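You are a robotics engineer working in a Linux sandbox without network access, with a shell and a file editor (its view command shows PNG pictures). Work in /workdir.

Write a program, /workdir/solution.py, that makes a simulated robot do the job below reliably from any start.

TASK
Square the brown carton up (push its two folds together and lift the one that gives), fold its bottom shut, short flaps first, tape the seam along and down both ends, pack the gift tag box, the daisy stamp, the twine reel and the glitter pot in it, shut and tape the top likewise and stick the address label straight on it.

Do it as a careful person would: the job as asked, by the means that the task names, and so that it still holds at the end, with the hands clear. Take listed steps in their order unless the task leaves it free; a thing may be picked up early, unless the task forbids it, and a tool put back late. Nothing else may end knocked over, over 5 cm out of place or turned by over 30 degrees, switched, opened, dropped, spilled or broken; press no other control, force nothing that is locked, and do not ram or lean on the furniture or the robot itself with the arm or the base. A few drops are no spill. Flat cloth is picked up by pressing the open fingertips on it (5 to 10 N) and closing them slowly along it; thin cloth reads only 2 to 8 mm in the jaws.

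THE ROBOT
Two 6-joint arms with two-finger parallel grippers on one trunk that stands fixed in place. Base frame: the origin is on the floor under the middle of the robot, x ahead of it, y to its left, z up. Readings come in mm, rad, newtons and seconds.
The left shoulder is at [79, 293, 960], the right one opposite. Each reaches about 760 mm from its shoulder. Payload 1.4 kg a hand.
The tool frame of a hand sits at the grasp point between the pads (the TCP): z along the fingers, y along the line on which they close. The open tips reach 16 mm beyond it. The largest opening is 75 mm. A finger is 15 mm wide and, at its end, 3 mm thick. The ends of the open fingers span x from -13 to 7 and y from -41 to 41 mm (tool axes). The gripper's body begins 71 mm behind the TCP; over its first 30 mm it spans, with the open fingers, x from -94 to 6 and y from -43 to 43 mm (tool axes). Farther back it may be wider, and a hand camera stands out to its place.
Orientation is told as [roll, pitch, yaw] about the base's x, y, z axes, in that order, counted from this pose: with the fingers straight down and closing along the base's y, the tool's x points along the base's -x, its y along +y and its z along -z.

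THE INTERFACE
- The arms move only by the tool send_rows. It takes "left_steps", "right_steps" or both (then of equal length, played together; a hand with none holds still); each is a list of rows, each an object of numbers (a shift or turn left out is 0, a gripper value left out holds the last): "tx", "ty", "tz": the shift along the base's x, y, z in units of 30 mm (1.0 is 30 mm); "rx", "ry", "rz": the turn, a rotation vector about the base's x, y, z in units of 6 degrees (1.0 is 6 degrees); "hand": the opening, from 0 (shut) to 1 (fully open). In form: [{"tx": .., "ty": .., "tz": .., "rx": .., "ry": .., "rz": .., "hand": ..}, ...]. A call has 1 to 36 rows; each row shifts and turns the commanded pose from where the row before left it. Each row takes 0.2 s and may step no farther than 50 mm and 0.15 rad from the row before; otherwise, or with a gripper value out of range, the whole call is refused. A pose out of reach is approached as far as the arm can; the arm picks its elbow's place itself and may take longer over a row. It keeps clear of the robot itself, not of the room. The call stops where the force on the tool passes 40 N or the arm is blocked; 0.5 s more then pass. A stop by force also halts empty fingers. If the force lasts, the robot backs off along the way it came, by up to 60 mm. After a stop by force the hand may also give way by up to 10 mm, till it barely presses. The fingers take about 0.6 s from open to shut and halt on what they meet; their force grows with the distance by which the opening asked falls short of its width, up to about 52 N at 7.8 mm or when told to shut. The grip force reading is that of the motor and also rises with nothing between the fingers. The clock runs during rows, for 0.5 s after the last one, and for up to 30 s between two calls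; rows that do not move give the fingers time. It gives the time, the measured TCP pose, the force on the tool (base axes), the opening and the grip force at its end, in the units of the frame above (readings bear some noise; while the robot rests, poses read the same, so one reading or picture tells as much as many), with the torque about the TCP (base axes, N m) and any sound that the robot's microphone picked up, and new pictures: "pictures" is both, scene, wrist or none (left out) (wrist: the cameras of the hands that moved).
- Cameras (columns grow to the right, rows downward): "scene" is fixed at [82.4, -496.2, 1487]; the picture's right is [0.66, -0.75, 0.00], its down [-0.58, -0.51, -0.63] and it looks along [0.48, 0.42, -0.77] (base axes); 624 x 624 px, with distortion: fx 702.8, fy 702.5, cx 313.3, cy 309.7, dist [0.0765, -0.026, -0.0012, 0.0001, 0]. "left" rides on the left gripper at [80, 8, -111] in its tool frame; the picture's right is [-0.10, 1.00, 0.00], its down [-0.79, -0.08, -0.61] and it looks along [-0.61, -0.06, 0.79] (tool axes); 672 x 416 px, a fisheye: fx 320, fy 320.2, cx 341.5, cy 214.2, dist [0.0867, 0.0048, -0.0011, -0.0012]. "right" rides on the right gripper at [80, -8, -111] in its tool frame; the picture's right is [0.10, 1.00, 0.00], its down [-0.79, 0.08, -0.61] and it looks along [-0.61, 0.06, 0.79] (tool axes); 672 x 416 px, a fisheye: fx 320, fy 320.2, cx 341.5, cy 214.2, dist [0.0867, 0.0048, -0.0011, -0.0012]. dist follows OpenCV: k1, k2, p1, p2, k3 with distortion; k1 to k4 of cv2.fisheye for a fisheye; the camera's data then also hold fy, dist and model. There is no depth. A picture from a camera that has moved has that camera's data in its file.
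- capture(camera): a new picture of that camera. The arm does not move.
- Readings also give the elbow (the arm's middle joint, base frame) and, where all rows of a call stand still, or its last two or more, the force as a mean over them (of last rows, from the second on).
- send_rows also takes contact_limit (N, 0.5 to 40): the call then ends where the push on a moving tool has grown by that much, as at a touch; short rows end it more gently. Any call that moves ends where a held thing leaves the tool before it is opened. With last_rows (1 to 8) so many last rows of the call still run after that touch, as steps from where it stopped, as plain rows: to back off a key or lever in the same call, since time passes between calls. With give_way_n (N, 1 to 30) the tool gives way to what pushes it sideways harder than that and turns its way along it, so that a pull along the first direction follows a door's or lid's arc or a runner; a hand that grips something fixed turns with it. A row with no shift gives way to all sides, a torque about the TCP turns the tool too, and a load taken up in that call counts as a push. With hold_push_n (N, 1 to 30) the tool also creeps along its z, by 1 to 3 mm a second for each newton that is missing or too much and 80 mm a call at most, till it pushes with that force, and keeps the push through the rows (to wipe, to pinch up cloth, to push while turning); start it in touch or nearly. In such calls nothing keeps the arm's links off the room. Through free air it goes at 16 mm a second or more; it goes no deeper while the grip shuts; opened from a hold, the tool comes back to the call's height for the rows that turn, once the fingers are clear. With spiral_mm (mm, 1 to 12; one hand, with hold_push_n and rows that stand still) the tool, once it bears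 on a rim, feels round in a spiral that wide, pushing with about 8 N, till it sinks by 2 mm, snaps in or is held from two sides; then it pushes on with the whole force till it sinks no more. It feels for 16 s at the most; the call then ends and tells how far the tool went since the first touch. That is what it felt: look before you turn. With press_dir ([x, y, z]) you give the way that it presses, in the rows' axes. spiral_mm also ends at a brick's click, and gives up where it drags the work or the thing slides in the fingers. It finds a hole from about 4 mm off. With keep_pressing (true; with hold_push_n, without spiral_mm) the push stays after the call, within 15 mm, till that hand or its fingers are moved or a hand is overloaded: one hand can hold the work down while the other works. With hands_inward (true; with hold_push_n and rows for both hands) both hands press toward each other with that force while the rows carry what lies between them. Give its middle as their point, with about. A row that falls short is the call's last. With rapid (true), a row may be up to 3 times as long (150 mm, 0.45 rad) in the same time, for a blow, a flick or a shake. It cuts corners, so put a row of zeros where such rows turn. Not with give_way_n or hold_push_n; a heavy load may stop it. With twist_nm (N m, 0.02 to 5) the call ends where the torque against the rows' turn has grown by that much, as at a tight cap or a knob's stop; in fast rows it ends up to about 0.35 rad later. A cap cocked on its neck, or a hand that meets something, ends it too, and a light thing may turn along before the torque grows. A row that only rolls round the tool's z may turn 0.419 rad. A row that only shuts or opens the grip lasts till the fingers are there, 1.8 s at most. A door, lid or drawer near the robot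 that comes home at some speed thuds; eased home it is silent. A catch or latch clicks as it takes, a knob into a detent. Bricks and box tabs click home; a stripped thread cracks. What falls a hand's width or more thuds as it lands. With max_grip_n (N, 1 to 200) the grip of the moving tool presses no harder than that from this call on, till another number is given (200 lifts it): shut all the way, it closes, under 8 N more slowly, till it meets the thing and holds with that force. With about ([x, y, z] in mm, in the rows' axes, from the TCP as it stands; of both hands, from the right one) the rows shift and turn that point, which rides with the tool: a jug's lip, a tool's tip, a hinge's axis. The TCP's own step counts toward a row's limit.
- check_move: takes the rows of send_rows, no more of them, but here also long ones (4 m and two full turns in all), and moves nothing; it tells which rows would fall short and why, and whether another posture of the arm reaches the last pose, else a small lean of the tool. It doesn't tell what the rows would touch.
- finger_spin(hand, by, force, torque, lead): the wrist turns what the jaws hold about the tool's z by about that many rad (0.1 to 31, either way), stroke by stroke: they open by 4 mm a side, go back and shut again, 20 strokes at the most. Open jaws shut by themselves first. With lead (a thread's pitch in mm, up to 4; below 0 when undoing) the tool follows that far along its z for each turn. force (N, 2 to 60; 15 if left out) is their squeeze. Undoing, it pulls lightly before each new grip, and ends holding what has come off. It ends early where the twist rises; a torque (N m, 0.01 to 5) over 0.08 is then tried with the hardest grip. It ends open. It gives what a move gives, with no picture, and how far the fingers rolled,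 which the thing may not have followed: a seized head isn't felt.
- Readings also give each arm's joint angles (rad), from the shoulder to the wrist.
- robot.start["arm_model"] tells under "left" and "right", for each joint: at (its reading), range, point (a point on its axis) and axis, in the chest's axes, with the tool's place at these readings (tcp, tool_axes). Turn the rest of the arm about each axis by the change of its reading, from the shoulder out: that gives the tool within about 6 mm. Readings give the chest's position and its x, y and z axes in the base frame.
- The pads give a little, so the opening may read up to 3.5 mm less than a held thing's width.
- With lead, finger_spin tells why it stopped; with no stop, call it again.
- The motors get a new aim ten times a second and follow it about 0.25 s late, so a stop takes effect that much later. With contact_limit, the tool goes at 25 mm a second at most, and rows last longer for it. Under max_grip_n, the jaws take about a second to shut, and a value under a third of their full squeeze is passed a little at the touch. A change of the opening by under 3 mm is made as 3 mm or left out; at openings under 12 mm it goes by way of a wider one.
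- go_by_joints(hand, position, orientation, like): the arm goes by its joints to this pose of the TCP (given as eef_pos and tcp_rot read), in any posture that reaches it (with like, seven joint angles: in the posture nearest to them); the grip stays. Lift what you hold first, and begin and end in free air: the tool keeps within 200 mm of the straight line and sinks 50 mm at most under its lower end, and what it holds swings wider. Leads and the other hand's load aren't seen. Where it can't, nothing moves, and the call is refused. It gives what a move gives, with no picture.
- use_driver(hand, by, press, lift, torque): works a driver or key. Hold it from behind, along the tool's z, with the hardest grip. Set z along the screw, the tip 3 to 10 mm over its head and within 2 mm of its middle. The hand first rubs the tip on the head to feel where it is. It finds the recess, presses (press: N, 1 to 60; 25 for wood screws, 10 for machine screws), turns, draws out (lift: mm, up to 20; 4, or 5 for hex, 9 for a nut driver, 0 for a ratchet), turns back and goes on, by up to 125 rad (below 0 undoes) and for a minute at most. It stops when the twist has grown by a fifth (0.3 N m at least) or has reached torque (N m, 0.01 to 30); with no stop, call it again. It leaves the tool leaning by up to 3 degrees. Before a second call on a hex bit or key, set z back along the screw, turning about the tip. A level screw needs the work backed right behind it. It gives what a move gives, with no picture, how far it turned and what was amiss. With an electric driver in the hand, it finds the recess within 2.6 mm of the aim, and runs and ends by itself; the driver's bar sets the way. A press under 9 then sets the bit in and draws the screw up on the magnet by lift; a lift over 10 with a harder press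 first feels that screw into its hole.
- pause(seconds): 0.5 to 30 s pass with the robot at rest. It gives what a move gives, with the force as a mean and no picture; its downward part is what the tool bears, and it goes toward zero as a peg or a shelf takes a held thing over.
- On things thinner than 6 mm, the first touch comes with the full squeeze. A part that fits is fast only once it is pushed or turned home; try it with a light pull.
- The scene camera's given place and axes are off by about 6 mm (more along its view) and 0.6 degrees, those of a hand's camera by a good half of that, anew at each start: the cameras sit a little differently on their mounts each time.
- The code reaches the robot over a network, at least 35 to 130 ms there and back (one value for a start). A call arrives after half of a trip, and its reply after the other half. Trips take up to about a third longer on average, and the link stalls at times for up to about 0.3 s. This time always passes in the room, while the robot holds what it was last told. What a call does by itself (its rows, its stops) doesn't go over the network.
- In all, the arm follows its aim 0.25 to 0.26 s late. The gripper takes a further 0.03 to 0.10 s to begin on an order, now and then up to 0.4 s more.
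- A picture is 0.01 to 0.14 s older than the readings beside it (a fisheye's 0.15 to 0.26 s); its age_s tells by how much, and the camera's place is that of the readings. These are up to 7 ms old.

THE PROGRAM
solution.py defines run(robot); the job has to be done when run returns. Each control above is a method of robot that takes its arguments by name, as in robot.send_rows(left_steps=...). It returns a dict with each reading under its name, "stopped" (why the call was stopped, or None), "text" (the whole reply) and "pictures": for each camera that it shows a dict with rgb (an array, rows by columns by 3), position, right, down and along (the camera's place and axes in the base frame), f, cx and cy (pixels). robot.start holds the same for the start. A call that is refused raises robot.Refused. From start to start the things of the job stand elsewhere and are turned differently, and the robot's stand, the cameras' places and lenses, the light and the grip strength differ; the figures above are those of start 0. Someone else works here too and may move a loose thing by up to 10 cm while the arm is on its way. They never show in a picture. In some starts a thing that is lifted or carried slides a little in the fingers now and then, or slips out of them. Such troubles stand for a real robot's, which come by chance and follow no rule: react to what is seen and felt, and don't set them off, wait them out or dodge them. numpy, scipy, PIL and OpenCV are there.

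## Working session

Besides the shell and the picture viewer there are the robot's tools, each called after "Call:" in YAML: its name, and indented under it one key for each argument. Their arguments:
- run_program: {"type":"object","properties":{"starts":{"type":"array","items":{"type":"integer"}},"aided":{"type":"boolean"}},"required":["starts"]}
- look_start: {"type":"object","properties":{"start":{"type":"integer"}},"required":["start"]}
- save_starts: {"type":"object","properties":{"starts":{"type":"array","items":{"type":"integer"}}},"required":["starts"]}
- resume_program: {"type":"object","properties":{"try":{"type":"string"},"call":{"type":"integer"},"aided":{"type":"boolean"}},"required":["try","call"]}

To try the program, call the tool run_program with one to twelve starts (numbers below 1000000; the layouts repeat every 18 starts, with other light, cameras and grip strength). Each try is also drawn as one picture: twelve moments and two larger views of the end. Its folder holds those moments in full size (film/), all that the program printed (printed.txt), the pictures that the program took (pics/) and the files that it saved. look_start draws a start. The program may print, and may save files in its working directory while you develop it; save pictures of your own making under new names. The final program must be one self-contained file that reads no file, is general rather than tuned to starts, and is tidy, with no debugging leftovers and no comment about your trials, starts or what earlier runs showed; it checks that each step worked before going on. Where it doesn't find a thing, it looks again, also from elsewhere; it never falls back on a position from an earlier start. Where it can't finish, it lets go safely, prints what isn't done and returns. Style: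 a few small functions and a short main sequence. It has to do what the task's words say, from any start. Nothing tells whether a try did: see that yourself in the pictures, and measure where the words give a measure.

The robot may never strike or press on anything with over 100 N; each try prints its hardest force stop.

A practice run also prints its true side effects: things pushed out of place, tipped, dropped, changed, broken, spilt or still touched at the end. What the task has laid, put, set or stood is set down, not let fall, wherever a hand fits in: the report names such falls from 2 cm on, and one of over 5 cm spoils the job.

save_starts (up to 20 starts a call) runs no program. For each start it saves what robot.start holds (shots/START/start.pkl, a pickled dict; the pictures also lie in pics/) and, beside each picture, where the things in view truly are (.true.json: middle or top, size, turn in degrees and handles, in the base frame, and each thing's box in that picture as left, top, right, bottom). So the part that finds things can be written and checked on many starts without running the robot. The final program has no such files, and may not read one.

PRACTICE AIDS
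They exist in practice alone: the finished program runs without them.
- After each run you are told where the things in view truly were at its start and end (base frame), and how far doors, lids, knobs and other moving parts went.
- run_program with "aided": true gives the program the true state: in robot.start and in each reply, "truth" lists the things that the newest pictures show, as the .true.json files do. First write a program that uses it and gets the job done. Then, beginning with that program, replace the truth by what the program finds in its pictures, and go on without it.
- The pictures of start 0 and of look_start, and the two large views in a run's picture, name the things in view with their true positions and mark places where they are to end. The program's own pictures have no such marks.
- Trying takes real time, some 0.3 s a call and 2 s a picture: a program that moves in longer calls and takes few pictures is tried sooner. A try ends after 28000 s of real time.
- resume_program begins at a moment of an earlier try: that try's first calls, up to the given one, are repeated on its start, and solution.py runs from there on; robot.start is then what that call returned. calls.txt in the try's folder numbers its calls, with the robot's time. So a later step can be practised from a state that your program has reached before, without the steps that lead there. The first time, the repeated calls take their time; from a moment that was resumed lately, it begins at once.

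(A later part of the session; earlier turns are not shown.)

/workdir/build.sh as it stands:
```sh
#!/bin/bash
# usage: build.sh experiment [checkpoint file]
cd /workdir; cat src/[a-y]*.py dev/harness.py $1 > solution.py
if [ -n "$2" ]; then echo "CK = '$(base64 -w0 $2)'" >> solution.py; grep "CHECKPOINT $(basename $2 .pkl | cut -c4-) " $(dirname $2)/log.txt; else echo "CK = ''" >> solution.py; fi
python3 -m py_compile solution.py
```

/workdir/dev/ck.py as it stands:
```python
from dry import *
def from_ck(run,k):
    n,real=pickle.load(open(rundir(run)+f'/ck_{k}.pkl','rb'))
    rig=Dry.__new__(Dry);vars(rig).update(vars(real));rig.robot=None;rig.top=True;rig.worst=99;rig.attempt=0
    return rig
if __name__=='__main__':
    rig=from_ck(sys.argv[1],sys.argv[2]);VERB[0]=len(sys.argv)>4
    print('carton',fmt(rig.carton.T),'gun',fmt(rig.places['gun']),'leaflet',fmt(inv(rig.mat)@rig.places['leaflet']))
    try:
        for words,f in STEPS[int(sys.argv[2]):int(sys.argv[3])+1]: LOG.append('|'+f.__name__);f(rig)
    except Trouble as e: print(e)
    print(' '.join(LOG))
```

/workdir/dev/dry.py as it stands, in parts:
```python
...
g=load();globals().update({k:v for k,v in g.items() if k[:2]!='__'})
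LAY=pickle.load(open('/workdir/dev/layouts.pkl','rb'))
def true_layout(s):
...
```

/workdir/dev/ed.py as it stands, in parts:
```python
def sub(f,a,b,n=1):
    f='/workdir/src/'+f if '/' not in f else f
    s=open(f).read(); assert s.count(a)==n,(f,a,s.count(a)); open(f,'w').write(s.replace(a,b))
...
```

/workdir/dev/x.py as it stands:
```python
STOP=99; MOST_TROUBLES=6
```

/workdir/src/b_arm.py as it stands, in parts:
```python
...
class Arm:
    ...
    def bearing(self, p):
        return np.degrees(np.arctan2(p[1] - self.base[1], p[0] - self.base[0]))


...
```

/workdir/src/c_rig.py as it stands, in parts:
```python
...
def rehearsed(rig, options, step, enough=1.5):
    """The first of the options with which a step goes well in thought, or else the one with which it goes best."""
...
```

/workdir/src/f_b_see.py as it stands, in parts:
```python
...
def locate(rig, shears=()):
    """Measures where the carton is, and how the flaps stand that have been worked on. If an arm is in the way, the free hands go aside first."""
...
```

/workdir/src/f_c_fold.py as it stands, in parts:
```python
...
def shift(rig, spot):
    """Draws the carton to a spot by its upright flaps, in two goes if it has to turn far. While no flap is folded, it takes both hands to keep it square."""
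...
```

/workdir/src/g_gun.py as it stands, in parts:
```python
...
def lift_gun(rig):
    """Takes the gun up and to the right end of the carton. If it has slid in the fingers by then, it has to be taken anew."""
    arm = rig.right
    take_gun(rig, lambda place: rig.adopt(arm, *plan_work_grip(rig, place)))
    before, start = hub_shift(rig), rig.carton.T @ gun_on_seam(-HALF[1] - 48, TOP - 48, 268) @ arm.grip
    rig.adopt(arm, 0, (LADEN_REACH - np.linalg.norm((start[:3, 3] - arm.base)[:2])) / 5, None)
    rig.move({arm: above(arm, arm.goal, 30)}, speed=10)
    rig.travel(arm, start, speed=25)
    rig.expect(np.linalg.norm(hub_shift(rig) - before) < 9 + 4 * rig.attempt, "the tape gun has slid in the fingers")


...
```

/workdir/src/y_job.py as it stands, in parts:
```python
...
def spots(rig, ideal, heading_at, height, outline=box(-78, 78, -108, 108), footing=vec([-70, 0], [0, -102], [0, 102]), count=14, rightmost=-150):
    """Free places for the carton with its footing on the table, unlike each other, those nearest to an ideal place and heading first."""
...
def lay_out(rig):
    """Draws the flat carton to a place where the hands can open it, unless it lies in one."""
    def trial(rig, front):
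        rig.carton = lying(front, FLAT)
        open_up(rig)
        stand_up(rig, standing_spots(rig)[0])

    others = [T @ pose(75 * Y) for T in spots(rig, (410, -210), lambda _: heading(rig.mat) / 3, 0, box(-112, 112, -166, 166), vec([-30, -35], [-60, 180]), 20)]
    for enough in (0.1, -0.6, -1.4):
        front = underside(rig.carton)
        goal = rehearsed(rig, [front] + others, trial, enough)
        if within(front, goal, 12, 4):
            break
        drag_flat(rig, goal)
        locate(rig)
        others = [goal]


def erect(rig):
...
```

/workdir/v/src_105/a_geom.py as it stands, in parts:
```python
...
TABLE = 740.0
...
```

```bash
cd /workdir && python3 - <<'E'
import sys;sys.path.insert(0,'/workdir/dev')
from ed import *
sub('y_job.py','''    locate(rig)
    if min(rig.carton.folds["long", side, 1] for side in (1, -1)) < 20:
        shift(rig, rehearsed(rig, spots(rig, (455, -120), lambda place: rig.right.bearing(place) + 27, rig.carton.T[2, 3] - TABLE, count=24, rightmost=-30), trial, 0.8))
''','''    def heading_at(place):
        return rig.right.bearing(place) + np.interp(np.linalg.norm((place - rig.right.base)[:2]), (540, 595), (27, 13))

    locate(rig)
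    if min(rig.carton.folds["long", side, 1] for side in (1, -1)) < 20:
        shift(rig, rehearsed(rig, spots(rig, (455, -120), heading_at, rig.carton.T[2, 3] - TABLE, count=24, rightmost=-30), trial, 0.8))
''')
sub('g_gun.py',"[:2])) / 5, None)","[:2])) / 7, None)")
E
cd dev; time (OMP_NUM_THREADS=1 python3 ck.py 105:113 6 7 > o1.txt &  OMP_NUM_THREADS=1 python3 ck.py 105:122 6 7 > o2.txt; wait); cat o1.txt o2.txt; cat ../src/h_pack.py ../src/i_label.py ../src/e_find.py
```

```text
carton (470,156,7) gun (819,-26,47) leaflet (181,-2,10)
|fold_longs <1:-0.7> l5 r5 l6 l4 l5 r7 |tape_end r2 r-1! l7 r10 r10 r10 r12 l2 r12 r12 r12 r12 r12 r13
carton (450,150,5) gun (789,-26,45) leaflet (175,-0,-0)
|fold_longs <1:0.5> l5 l10 r3 l5 l3 l6 r7 |tape_end r3 r1 l7 r11 r11 r11 r12 l5 r12 r11 r12 r12 r12 r12


# ---------------------------------------------------------------- the goods

# Name: width, height, whether it is round, and its place on the carton's floor.
GOODS = {"gift tag box": (45, 28, False, (41, 26)), "daisy stamp": (36, 25, False, (-17, 34)),
         "twine reel": (44, 34, True, (-16, -35)), "glitter pot": (40, 34, True, (40, -37))}
PAD, FLOOR = vec(-3, 0, 7), -45.5


def item_grip(name, lean):
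    """The hand's pose on a thing, in the thing's frame, leaning so that the camera rises."""
    R = turn(Y, lean) @ DOWN
    return pose((GOODS[name][1] - 8) * Z - R @ PAD, R)


def wide_open(name):
    return (GOODS[name][0] + 24) / 75


def plan_stowing(rig, arm, name):
    """How to lean the hand on a thing, and its way down into the carton, which is hardly longer than the hand."""
    carton, (width, _, _, (x, y)) = rig.carton, GOODS[name]
    options = vec(*itertools.product(range(5, 31, 5), (90, -90), (-10, -5, 0, 5, 10), range(-12, 21, 4), (3, 7)))
    lean, side, yaw, tilt, drop = options.T[..., None]
    shares, heights = vec(0, 0.4, 1, 1, 1), vec(160, 110, 70, 35, 0) + drop + width / 2 * np.abs(np.sin(np.radians(tilt)))
    places = pose(vec(0, y, FLOOR) + x * shares[:, None] * X + heights[..., None] * Z, turn(Y, -tilt * shares - 8 * (1 - shares)) @ turn(Z, side + yaw))
    paths = carton.T @ places @ item_grip(name, lean)
    inside = [part for other, T in rig.packed.items() for part in blocks_of(other, carton.T @ T)]
    marks = rate(arm, paths, rig.fixtures(*carton.blocks(), *inside), (width + 4) / 75, touching=False)
    at_once = np.isin(lean[:, 0], [each for each in range(5, 31, 5) if plan_pick(rig, arm, name, rig.places[name], each)[1] > 1])
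    k = np.argmax(np.where(marks > 0, marks - drop[:, 0] / 12 + at_once, marks - 9))
    note("stow", name, options[k])
    return lean[k, 0], rig.adopt(arm, 0, marks[k] + 1, paths[k])


def grips_on(name, place, lean):
    """All ways down to a grip on a thing that stands in this place."""
    grips = place @ pose(R=turn(Z, np.arange(0, 360, 15 if GOODS[name][2] else 180))) @ item_grip(name, np.reshape(lean, (-1, 1)))
    return pose(vec(50, 0)[:, None] * Z) @ grips.reshape(-1, 1, 4, 4)


def plan_pick(rig, arm, name, place, lean):
    return best(arm, grips_on(name, place, lean), rig.fixtures(*rig.carton.blocks(), but=[name]), wide_open(name))


def next_good(rig):
    """The first thing still to be packed that leaves the fingers room beside it."""
    rooms = {name: max(plan_pick(rig, arm, name, rig.places[name], (0, 15, 30))[1] for arm in rig.arms) for name in GOODS if name not in rig.packed}
    return max(rooms, key=lambda name: min(rooms[name], 0.5))


def pick(rig, arm, name, lean):
    way = reach_for(rig, arm, name, lambda place: rig.adopt(arm, *plan_pick(rig, arm, name, place, lean)), wide_open(name))
    rig.move({arm: way[1]}, speed=12, within=1.5)
    rig.grip({arm: 0}, rows=7, max_grip_n=20)
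    note("width", name, arm.width)
    rig.expect(abs(arm.width + 1 - GOODS[name][0]) < 4, f"the fingers missed the {name}")
    arm.load, arm.grip, arm.taken_at, arm.held = name, inv(rig.places.pop(name)) @ way[1], way[1], vec([*PAD[:2], 14, 30])
    rig.move({arm: way[0]}, speed=12)


def carry(rig, arm, way):
    """Takes the thing in a hand to the start of a way, and down it."""
    rig.travel(arm, way[0], speed=30, within=2)
    for T in way[1:]:
        rig.move({arm: T}, speed=10, within=2)
    rig.expect(abs(arm.width + 1 - GOODS[arm.load][0]) < 4, f"the {arm.load} has slipped")


def pass_on(rig, arm, name, lean):
    """The hand that gets at a thing best sets it down on the mat where this one can take it with this lean."""
    leans, room = vec(-30, -15, 0, 15, 30, 45), rig.fixtures(*rig.carton.blocks(), but=[name])
    firsts = {each: vec(*[plan_pick(rig, each, name, rig.places[name], slant)[1] for slant in leans]) for each in rig.arms}
    giver = max(rig.arms, key=lambda each: firsts[each].max())
    spots = np.array([rig.mat @ flat_pose(x, y, yaw, 0) for x in range(-165, 61, 25) for y in range(-185, 191, 25) for yaw in range(0, 360, 30)])
    spots = spots[(distances(spots[:, :3, 3] + 15 * Z, rig.fixtures(*rig.carton.blocks(), but=[name, "table"])) > 55)
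                  & (np.linalg.norm(spots[:, :3, 3] - giver.base, axis=1) < 680)]
    takes = rate(arm, np.array([grips_on(name, spot, lean)[0] for spot in spots]), room, wide_open(name))
    takes = takes.reshape(-1, 2, 6).max(1).repeat(2, 0).ravel()
    lays = pose(vec(50, 2)[:, None] * Z) @ (spots @ item_grip(name, leans[:, None]))[:, :, None]
    marks = np.minimum(np.minimum(rate(giver, lays.reshape(-1, 2, 4, 4), room, wide_open(name)).reshape(len(leans), -1), takes), firsts[giver][:, None] - np.abs(leans)[:, None] / 100)
    i, j = np.unravel_index(marks.argmax(), marks.shape)
    way = rig.adopt(giver, 0, marks[i, j], lays[i, j])
    rig.rest(rig.other(giver))
    pick(rig, giver, name, leans[i])
    carry(rig, giver, way)
    set_free(rig, giver, wide_open(name), way[0])


def pack(rig, arm, name):
    lean, way = plan_stowing(rig, arm, name)
    if plan_pick(rig, arm, name, rig.places[name], lean)[1] < 0.5:
        pass_on(rig, arm, name, lean)
    rig.rest(rig.other(arm))
    pick(rig, arm, name, lean)
    carry(rig, arm, way)
    snap(rig, "down")
    arm.unload()
    rig.grip({arm: (GOODS[name][0] + 7) / 75}, max_grip_n=200)
    rig.packed[name] = pose((*GOODS[name][3], FLOOR), turn(Z, 90))
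    rig.go({arm: way[-2::-1]}, speed=12)


# ---------------------------------------------------------------- the label

LABEL, PINCHED = vec(57, 38), 13
LABEL_PLACE = pose((31, 0, TOP), turn(Z, -90))


def label_ways(frames, tips, dips):
    """Paths of the fingertips through points of a label's frames, jaws above and below it, and what each costs."""
    options = vec(*itertools.product(dips, (0, -15, 15), (1, -1)))
    axes = np.array([turn(Y, dip) @ turn(Z, yaw) @ facing(X, side * Y) for dip, yaw, side in options])
    return frames @ tip_at(tips, axes[:, None]), options[:, 0] / 6 + np.abs(options[:, 1]) / 8


def plan_label(rig):
    """The left hand's way to peel the label off its feeder, and its way to lay it on the far half of the top, far end first."""
    arm, end = rig.left, (PINCHED - LABEL[0]) * X
    things = rig.fixtures(*rig.carton.blocks(), but=["label"])
    arc = LABEL[0] * X + turn(Y, vec(50, 50, 35, 20, 10, 3, 3)) @ (end - (LABEL[0] - 2) * X) + vec([0, 0, 20], *[[0, 0, 0]] * 5, [-45, 0, 12])
    takes = label_ways(rig.places["feeder"], end + vec([-35, 0, 6], [1, 0, 6], [-5, 0, 35], [-15, 0, 90]), range(10, 56, 5))
    lays = label_ways(rig.carton.T @ LABEL_PLACE, arc, range(25, 66, 5))
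    pairs = [[best(arm, paths[k::6], things, opening, costs[k::6]) for (paths, costs), opening in ((takes, 0.45), (lays, 0.1))] for k in range(6)]
    return [rig.adopt(arm, *plan) for plan in max(pairs, key=lambda pair: pair[0][0] + pair[1][0])]


def lay_label(rig):
    left = rig.left
    rig.grip({left: 0.45})
    for _ in range(3):
        place = rig.places["label"] = rig.places["feeder"]
        take, lay = plan_label(rig)
        rig.travel(left, take[0], within=1.5)
        if not find(rig, "feeder") or within(place, rig.places["feeder"], 5, 4):
            break
    snap(rig, "label", left)
    rig.move({left: take[1]}, speed=8, within=1.5)
    rig.grip({left: 0}, rows=6)
    note("label width", left.width)
    del rig.places["label"]
    rig.go({left: take[2:]}, speed=6)
    left.held = vec([0, 0, 50, 40], [0, 0, 90, 45])
    rig.travel(left, lay[0], speed=25, within=2)
    left.unload()
    snap(rig, "over")
    rig.go({left: lay[1:-1]}, speed=6)
    press_top(rig, rig.right, vec([LABEL_PLACE[0, 3], -10, 0]), 8, arm_blocks(left))
    rig.grip({left: 0.12})
    rig.move({left: lay[-1]}, speed=5)
    for arm in rig.arms:
        lift_off(rig, arm)


def smooth_down(rig, place):
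    """Presses the fingertips on the label all over, place by place."""
    spots = vec(*[(x * (1 if y else -1), y, 0) for y in (-26, 0, 26) for x in np.linspace(48, -48, 7)])
    paths = touch(apply(place, spots), Z, STEEP[:, None])[0]
    arm, plan = rig.either({arm: best(arm, paths, rig.around(arm), 0, 8 * STEEP[:, 2, 2]) for arm in rig.arms})
    rig.grip({arm: 0})
    rig.travel(arm, pose(12 * Z) @ plan[0], within=2)
    rig.go({arm: [goal for T in plan for goal in (pose(9 * Z) @ T, pose(9 * Z) @ T, T, *[(T, -9 * Z)] * 3, T, pose(9 * Z) @ T)]}, speed=20)
    lift_off(rig, arm)


# ---------------------------------------------------------------- finding things by their colours and shapes

def box(x0, x1, y0, y1):
    return vec([x0, y0], [x1, y0], [x1, y1], [x0, y1])


def disc(radius, at=(0, 0)):
    return at + radius * turn(Z, np.arange(0, 360, 10))[:, :2, 0]


def coloured(view, hues=(0, 360), saturations=(0, 1), values=(0, 1), gaps=1):
    """The pixels of a colour, with gaps of so many pixels closed."""
    h, s, v = hsv(view.rgb)
    mask = ((h - hues[0]) % 360 <= hues[1] - hues[0]) & (s >= saturations[0]) & (s <= saturations[1]) & (v >= values[0]) & (v <= values[1])
    return cv2.morphologyEx(np.uint8(mask), cv2.MORPH_CLOSE, cv2.getStructuringElement(cv2.MORPH_ELLIPSE, (int(gaps) | 1,) * 2)) > 0


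def darker(view, reach):
    """The pixels that are much darker than most within so many pixels."""
    light = view.rgb.max(2)
    return light < 0.75 * cv2.medianBlur(light, 2 * int(reach / 2) + 3)


def layers_of(name, view, scale):
    """A thing as layers from the bottom up, each (the pixels of its colour if it has one, bottom, top, outline). Scale is in pixels a mm."""
    if name == "gun":
        blue, orange = coloured(view, (195, 290), (0.1, 1), (0.12, 1)), coloured(view, (12, 45), (0.55, 1), (0.25, 1))
        return [(blue, 14, 14, box(-153, -20, -28, -4)), (orange, -24, 24, disc(54, (37, 12))), (blue, 27, 27, disc(37, (37, 12)))]
    if name == "feeder":
        return [(coloured(view, saturations=(0, 0.5), values=(0, 0.4)), -70, -5, box(-30, 82, -55, 55)), *layers_of("label", view, scale)]
    if name == "label":
        return [(coloured(view, saturations=(0, 0.2), values=(0.55, 1), gaps=12 * scale), 0, 0, box(-57, 57, -38, 38))]
    if name == "tray":
        return [(tan(view) + green(view) == 0, 6, 6, box(-90, 90, -90, 90))]
    if name == "gift tag box":
        return [(coloured(view, (165, 200), (0.22, 1), (0.12, 1), 16 * scale), 0, 28, box(-35, 35, -22.5, 22.5))]
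    if name == "daisy stamp":
        return [(coloured(view, (15, 55), (0.2, 0.7), (0.36, 1)), 4, 25, box(-25, 25, -18, 18)), (coloured(view, (-60, 90), values=(0, 0.38)), 25, 25, disc(12))]
    if name == "twine reel":
        return [(coloured(view, (-25, 14), (0.45, 1), (0.1, 1)), 2, 32, disc(18.5)), (None, 33, 34, disc(22)), (darker(view, 20 * scale), 34, 34, disc(4.8))]
    return [(coloured(view, (30, 60), (0.62, 1), (0.2, 1)), 0, 23, disc(19)), (coloured(view, (0, 360), (0, 0.25), (0, 0.4), 9 * scale), 23, 34, disc(20))]


def stamps_of(parts, size, rim):
    """Patterns for layers, each given as polygons and hiding those after it: positive inside it, negative on a rim around it."""
    ring, drawn, stamps = cv2.getStructuringElement(cv2.MORPH_ELLIPSE, (2 * rim + 1,) * 2), np.zeros((size, size), np.uint8), []
    for polygons in parts:
        above = drawn.copy()
        for polygon in polygons:
            cv2.fillPoly(drawn, [np.int32(16 * polygon)], 1, shift=4)
        shape = np.float32(drawn - above)
        inner, outer = shape - 0.7 * cv2.erode(shape, ring), cv2.dilate(shape, ring) - shape
        stamps.append((inner / (inner.sum() + 1) - outer / (outer.sum() + 1)) * np.sqrt(inner.sum()))
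    return stamps


def match(view, name, guess, reach, angles, step, rim=8):
    """The pose near a guess in which a thing fits a picture best, and how well it fits where it is not hidden: 1 is perfect."""
    eye = apply(inv(guess), view.T[:3, 3])
    layers = layers_of(name, view, view.focal[0] / np.linalg.norm(eye))[::-1]
    level = layers[0][2]
    slices = [[eye[:2] + (outline @ turn(Z, angle)[:2, :2].T - eye[:2]) * ((eye[2] - level) / (eye[2] - np.linspace(bottom, top, 12)))[:, None, None]
               for _, bottom, top, outline in layers] for angle in angles]
    size = int((max(np.abs(part).max() for parts in slices for part in parts) + rim) / step) + 1
    span = step * np.arange(-size - int(reach / step), size + int(reach / step) + 1)
    telling = [k for k, layer in enumerate(layers) if layer[0] is not None]
    charts = np.array([view.rectify((2 * layers[k][0].astype(np.float32) - 1) * view.clear, guess @ pose(level * Z), span, span) for k in telling])
    stamps = np.array([stamps_of([part / step + size for part in parts], 2 * size + 1, int(rim / step)) for parts in slices])[:, telling]
    scores = np.array([sum(cv2.matchTemplate(*pair, cv2.TM_CCORR) for pair in zip(charts, each)) / np.abs(each).sum() for each in stamps])
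    scores -= np.abs(angles)[:, None, None] / 3000
    top = np.unravel_index(scores.argmax(), scores.shape)
    nearby = tuple(slice(max(i - 3, 0), i + 4) for i in top)
    k, row, column = np.array(ndimage.center_of_mass(np.maximum(scores[nearby] - scores[top] + 0.02, 0))) + [part.start for part in nearby]
    products = stamps[top[0]] * charts[:, top[1]:top[1] + 2 * size + 1, top[2]:top[2] + 2 * size + 1]
    shown = np.abs(products[-1]).sum() >= 0.25 * np.abs(stamps[top[0], -1]).sum()
    place = guess @ flat_pose(span[size] + step * column, span[size] + step * row, np.interp(k, range(len(angles)), angles), 0)
    return place, shown * products.sum() / max(np.abs(products).sum(), 0.6 * np.abs(stamps[top[0]]).sum())


def spot(view, name, guess, reach=150):
    """Searches a picture for a thing, first widely and then finely. If it fits badly, the picture is tried lighter and darker."""
    widest, fits = {"twine reel": 0, "glitter pot": 0, "gift tag box": 90, "daisy stamp": 90}.get(name, 40), []
    for gain in (1, 1.55, 0.75):
        shown = copy.copy(view)
        shown.tint(gain)
        place, _ = match(shown, name, guess, reach, np.arange(-widest, widest + 1, 5), 2)
        fits.append(match(shown, "label" if name == "feeder" else name, place, 8, np.arange(-6, 7) if widest else [0], 0.8))
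        if fits[-1][1] > 0.62:
            break
    return max(fits, key=lambda fit: fit[1])


def find_leaflet(view, mat):
    """The frame of the leaning leaflet, at its lower edge."""
    xs, ys = np.arange(90, 300, 2.0), np.arange(-120, 160, 5.0)
    white = view.rectify(coloured(view, saturations=(0, 0.22), values=(0.4, 1)).astype(np.float32), mat, xs, ys)
    edge = xs[np.argmax(cv2.blur(white, (5, 1)) > 0.7, axis=1)] - 3
    slope, place = stats.siegelslopes(edge, ys)
    return mat @ flat_pose(place, 0, -np.degrees(np.arctan(slope)), 0) @ pose(-10 * X, turn(Y, 42))


def find(rig, name, arm=None, reach=150):
    """Looks for a thing near where it was thought to be, with the scene camera or a hand's. Tells whether it was seen."""
    if rig.robot is None:
        return True
    view = rig.look(arm)
    place, score = spot(view, name, rig.places[name], reach)
    noted(rig, name, view, place, score)
    seen = score > (0.38 if within(place, rig.places[name], 22, 10) else 0.48 if within(place, rig.places[name], 115, 180) else 0.56)
    if seen:
        rig.places[name] = place
    return seen


def reach_for(rig, arm, name, way_to, opening):
    """Brings the open hand over a thing, looks from there and follows it if it has been moved. Returns the way down to it."""
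    rig.grip({arm: opening})
    for again in range(4):
        place = rig.places[name]
        way = way_to(place)
        rig.travel(arm, way[0], within=2)
        high = apply(way[0], (80, 0, -111))[2] > TABLE + 145
        if not (high and find(rig, name, arm, 110) or find(rig, name) or again):
            rig.rest(arm)
            seek(rig, name)
        elif within(place, rig.places[name], 10, 8):
            return rig.places[name] @ inv(place) @ way
    raise Trouble(f"the {name} does not stay in one place")


def set_free(rig, arm, opening, away):
    """Opens the hand on a thing that it has set down, notes its place and draws back."""
    name, place = arm.load, arm.goal @ inv(arm.grip)
    arm.unload()
    rig.go({arm: [arm.goal]})
    rig.grip({arm: opening}, max_grip_n=200)
    rig.move({arm: away}, speed=15, within=6)
    rig.places[name] = flat_pose(*place[:2, 3], heading(place), TABLE + (29 if name == "gun" else 2))


def put_back(rig, arm):
    """Sets the thing in a hand down where it was taken."""
    rig.travel(arm, above(arm, arm.taken_at, 30), speed=25)
    rig.move({arm: arm.taken_at}, speed=6)
    set_free(rig, arm, min(arm.width / 75 + 0.35, 1), above(arm, arm.taken_at, 50))
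real	1m28.650s
user	2m36.152s
sys	0m0.787s
```

```bash
cd /workdir; ls runs | tail -15; for s in 112 115 119; do grep CHECKP runs/105_start$s/log.txt | tr '\n' ';' ; echo; grep -c capture runs/105_start$s/trace.txt; wc -l < runs/105_start$s/trace.txt; done; cat src/f_b_see.py
```

```text
104_start76
104_start83
104_start95
105_start108
105_start109
105_start110
105_start112
105_start113
105_start115
105_start118
105_start119
105_start120
105_start121
105_start122
105_start123
[0] CHECKPOINT 0 t 0 real 0 cpu 1;[59] CHECKPOINT 1 t 95.9 real 138 cpu 16;[67] CHECKPOINT 2 t 95.9 real 153 cpu 18;[125] CHECKPOINT 3 t 241.5 real 438 cpu 59;[143] CHECKPOINT 4 t 283.4 real 518 cpu 70;[159] CHECKPOINT 5 t 319.1 real 596 cpu 80;[251] CHECKPOINT 6 t 499.7 real 940 cpu 101;[336] CHECKPOINT 7 t 672.2 real 1205 cpu 122;[500] CHECKPOINT 8 t 932.1 real 1700 cpu 142;[546] CHECKPOINT 9 t 1014.6 real 1856 cpu 161;[810] CHECKPOINT 10 t 1583.0 real 2572 cpu 247;[895] CHECKPOINT 11 t 1735.0 real 2771 cpu 275;[961] CHECKPOINT 12 t 1864.8 real 2909 cpu 295;[1046] CHECKPOINT 13 t 2002.1 real 3097 cpu 304;[1097] CHECKPOINT 14 t 2154.0 real 3256 cpu 310;[1132] CHECKPOINT 15 t 2238.3 real 3321 cpu 322;
177
1132
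[0] CHECKPOINT 0 t 0 real 0 cpu 1;[59] CHECKPOINT 1 t 96.1 real 155 cpu 16;[67] CHECKPOINT 2 t 96.1 real 172 cpu 18;[105] CHECKPOINT 3 t 196.1 real 360 cpu 40;[121] CHECKPOINT 4 t 235.7 real 434 cpu 51;[138] CHECKPOINT 5 t 285.3 real 537 cpu 61;[230] CHECKPOINT 6 t 477.5 real 897 cpu 84;[318] CHECKPOINT 7 t 653.2 real 1167 cpu 107;[412] CHECKPOINT 8 t 799.3 real 1462 cpu 116;[458] CHECKPOINT 9 t 883.9 real 1600 cpu 134;[650] CHECKPOINT 10 t 1300.4 real 2353 cpu 258;[732] CHECKPOINT 11 t 1450.4 real 2561 cpu 280;[804] CHECKPOINT 12 t 1591.7 real 2713 cpu 300;[897] CHECKPOINT 13 t 1735.0 real 2906 cpu 312;[946] CHECKPOINT 14 t 1888.9 real 3057 cpu 321;[980] CHECKPOINT 15 t 1980.2 real 3136 cpu 334;
154
980
[0] CHECKPOINT 0 t 0 real 0 cpu 1;[59] CHECKPOINT 1 t 97.0 real 148 cpu 19;[67] CHECKPOINT 2 t 97.0 real 162 cpu 20;[108] CHECKPOINT 3 t 207.5 real 368 cpu 44;[126] CHECKPOINT 4 t 252.5 real 453 cpu 57;[146] CHECKPOINT 5 t 291.5 real 537 cpu 66;[242] CHECKPOINT 6 t 498.3 real 921 cpu 90;[331] CHECKPOINT 7 t 667.0 real 1178 cpu 111;[432] CHECKPOINT 8 t 823.0 real 1486 cpu 119;[478] CHECKPOINT 9 t 904.0 real 1621 cpu 136;[728] CHECKPOINT 10 t 1502.8 real 2850 cpu 419;[810] CHECKPOINT 11 t 1667.8 real 3056 cpu 448;[878] CHECKPOINT 12 t 1796.3 real 3194 cpu 466;[973] CHECKPOINT 13 t 1943.0 real 3379 cpu 474;[1018] CHECKPOINT 14 t 2092.6 real 3551 cpu 480;[1054] CHECKPOINT 15 t 2172.6 real 3621 cpu 492;
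165
1054


# ---------------------------------------------------------------- seeing the carton

def hidden(eye, points, blocks):
    """Whether the line from the eye to each point passes through a block."""
    found = np.zeros(len(points), bool)
    for T, half in blocks:
        start = apply(T, eye)
        ends = (np.stack([-half, half])[:, None] - start) / (apply(T, points) - start + 1e-9)
        found |= ends.min(0).max(1) < np.minimum(ends.max(0).min(1), 1)
    return found


def outline(view, blocks):
    """Points on the visible rims of blocks: each one's block, its place in that block, the way out of it, and whether only the room lies beyond."""
    eye, marks = view.T[:3, 3], []
    for k, (T, half) in enumerate(blocks):
        for axis, signs in itertools.product(np.nonzero(half > 10)[0], ((1, 1), (1, -1), (-1, 1), (-1, -1))):
            corner = np.insert(signs, axis, 0)
            if (corner * apply(T, eye) > half).sum() == 1:
                for local in corner * half + np.arange(4 - half[axis], half[axis] - 3, 7)[:, None] * np.eye(3)[axis]:
                    out = unit(np.cross(T[axis, :3], apply(inv(T), local) - eye))
                    marks.append((k, local, out * np.sign(out @ (corner @ T[:3, :3]))))
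    owners, places, outs = map(np.array, zip(*marks))
    points = on_blocks(blocks, owners, places)
    seen = ~hidden(eye, points + 0.3 * outs + 3 * unit(eye - points), blocks)
    return owners[seen], places[seen], outs[seen], ~hidden(eye, 2 * (points + 2.5 * outs) - eye, blocks)[seen]


def on_blocks(blocks, owners, places):
    frames = inv(np.array([T for T, _ in blocks], float))[owners]
    return np.einsum("nij,nj->ni", frames[:, :3, :3], places) + frames[:, :3, 3]


def varied(carton, x):
    """The carton shifted by x[0:2], turned by x[2], sheared by x[3] and with its upper flaps bent by x[4:8]."""
    middle = carton.T[:3, 3]
    slant = (turn(Z, carton.shear + x[3]) - turn(Z, carton.shear)) @ X * (HALF[0] - BOARD / 2)
    other = carton.moved(pose(middle + (*x[:2], 0), turn(Z, x[2])) @ pose(-middle) @ carton.T @ pose(slant), carton.shear + x[3])
    for (kind, side), more in zip(PANELS, x[4:]):
        other.folds[kind, side, 1] += more
    return other


def search_carton(view, carton, reach, turns, shear):
    """The carton with this shear, at that place nearby where its outline lies on edges and parts brown from the rest best."""
    kind = cv2.blur((2 * tan(view) - 1) * view.clear, (3, 3))
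    tones = tones_of(view)
    edges = cv2.blur(np.minimum(np.linalg.norm(cv2.morphologyEx(tones, cv2.MORPH_GRADIENT, np.ones((3, 3))), axis=2) / 0.3, 1), (5, 5)) * view.clear
    shifts = vec(*itertools.product(*[np.arange(-reach, reach + 1, max(reach / 22, 6))] * 2, [0]))
    options = []
    for turned in turns:
        blocks = varied(carton, (0, 0, turned, shear - carton.shear)).blocks()
        owners, places, outs, outer = outline(view, blocks)
        points, outs = on_blocks(blocks, owners, places)[outer][::2] + shifts[:, None], outs[outer][::2]
        scores = (view.sample(kind, points - 5 * outs) - view.sample(kind, points + 5 * outs) + view.sample(edges, points)).mean(1)
        scores -= np.linalg.norm(shifts, axis=1) / 1000 + abs(turned) / 300
        options.append((scores.max(), (*shifts[scores.argmax(), :2], turned, shear - carton.shear)))
    return varied(carton, max(options)[1])


def find_edges(view, tones, carton, reach):
    """For the points of the outline that no arm hides: their blocks, places, ways out, the strongest edge near each, its weight, and which are outer ones."""
    blocks = carton.blocks()
    owners, places, outs, outer = outline(view, blocks)
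    points, across = on_blocks(blocks, owners, places), np.arange(-reach - 1.5, reach + 1.6, 0.5)
    along = unit(np.cross(outs, points - view.T[:3, 3]))[:, None, None] * vec(-3, -1, 1, 3)[:, None]
    patch = points[:, None, None] + outs[:, None, None] * across[:, None, None] + along
    colours = view.sample(tones, patch).mean(2)
    steps = np.linalg.norm(colours[:, 6:] - colours[:, :-6], axis=2)
    top = (steps * (1 - 0.5 * (across[3:-3] / reach) ** 2)).argmax(1)
    weights = np.clip(steps[np.arange(len(top)), top] / 0.3, 0, 1) * (top > 0) * (top < steps.shape[1] - 1)
    seen = view.sample(view.clear, patch).min((1, 2)) > 0.5
    return [part[seen] for part in (owners, places, outs, points + across[3:-3][top, None] * outs, weights, outer)]


def tones_of(view):
    """Brightness and two colour differences, in which an edge counts the same in light and in shade."""
    r, g, b = np.log(cv2.split(cv2.GaussianBlur(view.rgb.astype(np.float32), (0, 0), 0.7) + 12))
    return np.dstack([0.2 * (r + g + b), r - g, (r + g) / 2 - b])


def fit_carton(view, carton):
    """Fits the carton to the edges in a picture. Returns it, and how much of its outline was found and how much was missed."""
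    x, tones = np.zeros(8), tones_of(view)
    spread = vec(20, 20, 10, 4 if carton.stands() else 0.01 + 0.5 * (carton.shear > -80), *[6 if carton.folds[kind, side, 1] < 70 else 0.01 for kind, side in PANELS])
    for reach in (9, 7, 5, 3, 3):
        owners, places, outs, found, weights, outer = find_edges(view, tones, varied(carton, x), reach)

        def misses(x):
            return np.r_[weights * (0.6 + 0.4 * outer) * ((on_blocks(varied(carton, x).blocks(), owners, places) - found) * outs).sum(1), 2 * x / spread]

        fit = least_squares(misses, x, lambda x: np.column_stack([misses(x + 0.2 * e) for e in np.eye(8)]) / 0.2 - misses(x)[:, None] / 0.2,
                            loss="soft_l1", f_scale=0.7, x_scale=spread, max_nfev=6)
        x = fit.x
    good = (np.abs(fit.fun[:-8]) < 1.5 * weights) & (weights > 0.25)
    return varied(carton, x), good[outer].sum(), (~good)[outer].sum()


def flap_angle(view, carton, kind, side):
    """The angle of an upper flap at which the carton's edges show best, or the expected one if that is near it."""
    tones, options = tones_of(view), []
    for angle in range(-12, 136 if kind == "short" else int(carton.folds[kind, side, 1]) + 3, 3):
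        trial = carton.moved()
        trial.folds[kind, side, 1] = angle
        options.append(((find_edges(view, tones, trial, 2.5)[4] - 0.3).sum() - abs(angle - carton.folds[kind, side, 1]) / 15, angle))
    return max(options)[1] if abs(max(options)[1] - carton.folds[kind, side, 1]) > 12 else carton.folds[kind, side, 1]


def tape_shown(view, carton):
    """How much of the shut seams is orange with tape, less how much looks just like the flaps beside it: 1 for a whole seam. Glare counts as neither."""
    seams = vec(*itertools.product((-10, 10), range(-95, 96, 10), (1, -1)))
    points, beside = (apply(carton.T, seams * (across, 1, TOP + 2))[None] for across in (1, 4))
    shown = vec(*[carton.folds["long", 1, end] > 80 for end in seams[:, 2]]) * ~hidden(view.T[:3, 3], points[0], carton.blocks()) * view.sample(view.clear, points)
    bare = np.linalg.norm(view.sample(tones_of(view), points) - view.sample(tones_of(view), beside), axis=2) < 0.12
    return 2 * np.mean(shown * (view.sample(np.float32(coloured(view, (15, 45), (0.62, 1))), points) - bare))


def sight_carton(view, carton, shears=None, others=(), widths=2):
    """The carton as a picture shows it, sought first where it was and then ever farther, also as one of the others. None, if it does not show well."""
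    fits, guesses = [], [(carton, shear) for shear in shears or [carton.shear]]
    guesses += [(other, shear) for other in others for shear in (UNSQUARED if other.shear < -20 else [other.shear])]
    for reach, turns, doubt in ((18, (-6, 0, 6), 0), (114, range(-36, 37, 6), 25), (220, range(-72, 73, 9), 35))[:widths]:
        fits += [(*fit_carton(view, search_carton(view, guess, reach, turns, shear)), doubt, guess) for guess, shear in guesses if doubt or guess is carton]
        fitted, found, missed, _, guess = max(fits, key=lambda fit: fit[1] - fit[2] - fit[3] - 2 * abs(fit[0].shear - fit[4].shear)
                                              + (75 * tape_shown(view, fit[0]) if others else 0))
        note("  fit", reach, [(round(f[0].shear), *f[1:3]) for f in fits])
        if found > 50 + 4 * missed and (doubt or not others or carton.is_tube()):
            break
    return guess.moved(fitted.T, fitted.shear) if found > 45 + 1.4 * missed else None


def locate(rig, shears=()):
    """Measures where the carton is, and how the flaps stand that have been worked on. If an arm is in the way, the free hands go aside first."""
    if rig.robot is None:
        return
    for aside in (False, True):
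        rig.rest(*[arm for arm in rig.arms if aside and arm.taken_at is None])
        view = rig.look()
        seen = sight_carton(view, rig.carton, shears or [rig.carton.shear + more for more in (0, -15, 15)[:1 + 2 * aside]], rig.or_else, 2 + aside)
        if seen and (aside or view.sample(view.clear, apply(seen.T, HALF * vec(*itertools.product((-1, 0, 1), repeat=3)))[None]).mean() > 0.6 + 0.2 * bool(rig.unsure)):
            break
    rig.expect(seen, "the carton is not to be seen as it should stand")
    for kind, side in rig.unsure:
        seen.folds[kind, side, 1] = flap_angle(view, seen, kind, side)
    rig.or_else, rig.unsure = [], []
    located(rig, view, seen)
    vars(rig.carton).update(vars(seen))


def glance(rig):
    """Measures the carton without moving an arm, if enough of it shows."""
    view = rig.robot and rig.look()
    seen = view and sight_carton(view, rig.carton)
    if seen:
        located(rig, view, seen)
        vars(rig.carton).update(vars(seen))


def approach(rig, plans, within_mm=2):
    """Takes hands to the first poses of their plans, and makes sure that the carton has not been moved meanwhile."""
    first, *others = plans
    rig.rest(*[arm for arm in others if room_left(first, first.joints(plans[first][0])[0], arm_blocks(arm)) < 25])
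    for arm, plan in plans.items():
        rig.travel(arm, plan[0], within=within_mm)
    seen = rig.robot and sight_carton(rig.look(), rig.carton)
    note("approach", seen and gap(seen.T, rig.carton.T))
    rig.expect(not seen or within(seen.T, rig.carton.T, 12, 6), "the carton was moved")
```

```bash
cd /workdir && for d in runs/10[1-5]_start*; do s=${d##*start}; echo "$((s%18)) ${d#runs/} $(grep CHECKP $d/log.txt | tail -1 | cut -d' ' -f3) $(grep -c TROUBLE $d/log.txt)"; done | sort -n | awk '{a[$1]=a[$1]" "$2":"$3"/"$4} END{for(k=0;k<18;k++)print k,a[k]}'; ./build.sh dev/x.py; grep -h "rehearsed" runs/105_start119/log.txt
```

```text
0  101_start18:15/1 102_start36:15/0 105_start108:9/6
1  101_start19:6/5 102_start37:6/5 104_start55:9/5 105_start109:9/5
2  101_start20:2/4 102_start38:2/5 103_start56:2/0 104_start74:6/5 105_start110:7/5
3  101_start21:15/1
4  101_start22:2/4 102_start40:11/5 103_start58:2/0 104_start76:15/2 105_start112:15/3
5  102_start41:5/5 103_start59:2/0 103_start77:2/0 104_start95:6/5 105_start113:9/7
6  104_start60:9/5
7  102_start43:6/5 104_start61:15/3 105_start115:15/1
8  101_start26:15/1
9  101_start27:4/4 102_start45:6/5 104_start63:8/5
10  101_start28:11/5 102_start46:15/2 103_start64:2/0 105_start118:9/5
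11  103_start65:2/0 104_start83:15/0 105_start119:15/3
12  101_start30:8/5 102_start48:2/5 104_start66:15/1 105_start120:7/5
13  101_start31:5/5 102_start49:6/5 103_start67:2/0 103_start85:2/0 104_start103:6/5 105_start121:9/5
14  102_start50:5/5 103_start68:2/1 103_start86:2/0 104_start104:6/5 105_start122:7/6
15  101_start33:7/5 102_start51:12/5 105_start123:9/5
16  104_start70:15/0
17  101_start35:15/0
[68] rehearsed trial [1] 0.2
[89] rehearsed trial [0] 0.2
[109] rehearsed stand_up [0] 5.5
[127] rehearsed square [0] 2.9
[147] rehearsed trial [0] 0.6
[243] rehearsed trial [0] 4.0
[433] rehearsed trial [0] 1.6
[479] rehearsed trial [12] 0.7
[492] rehearsed trial [5] 0.8
[502] rehearsed trial [5] 0.8
[512] rehearsed trial [12] 0.8
[729] rehearsed trial [0] 3.0
[811] rehearsed trial [0] 1.1
```

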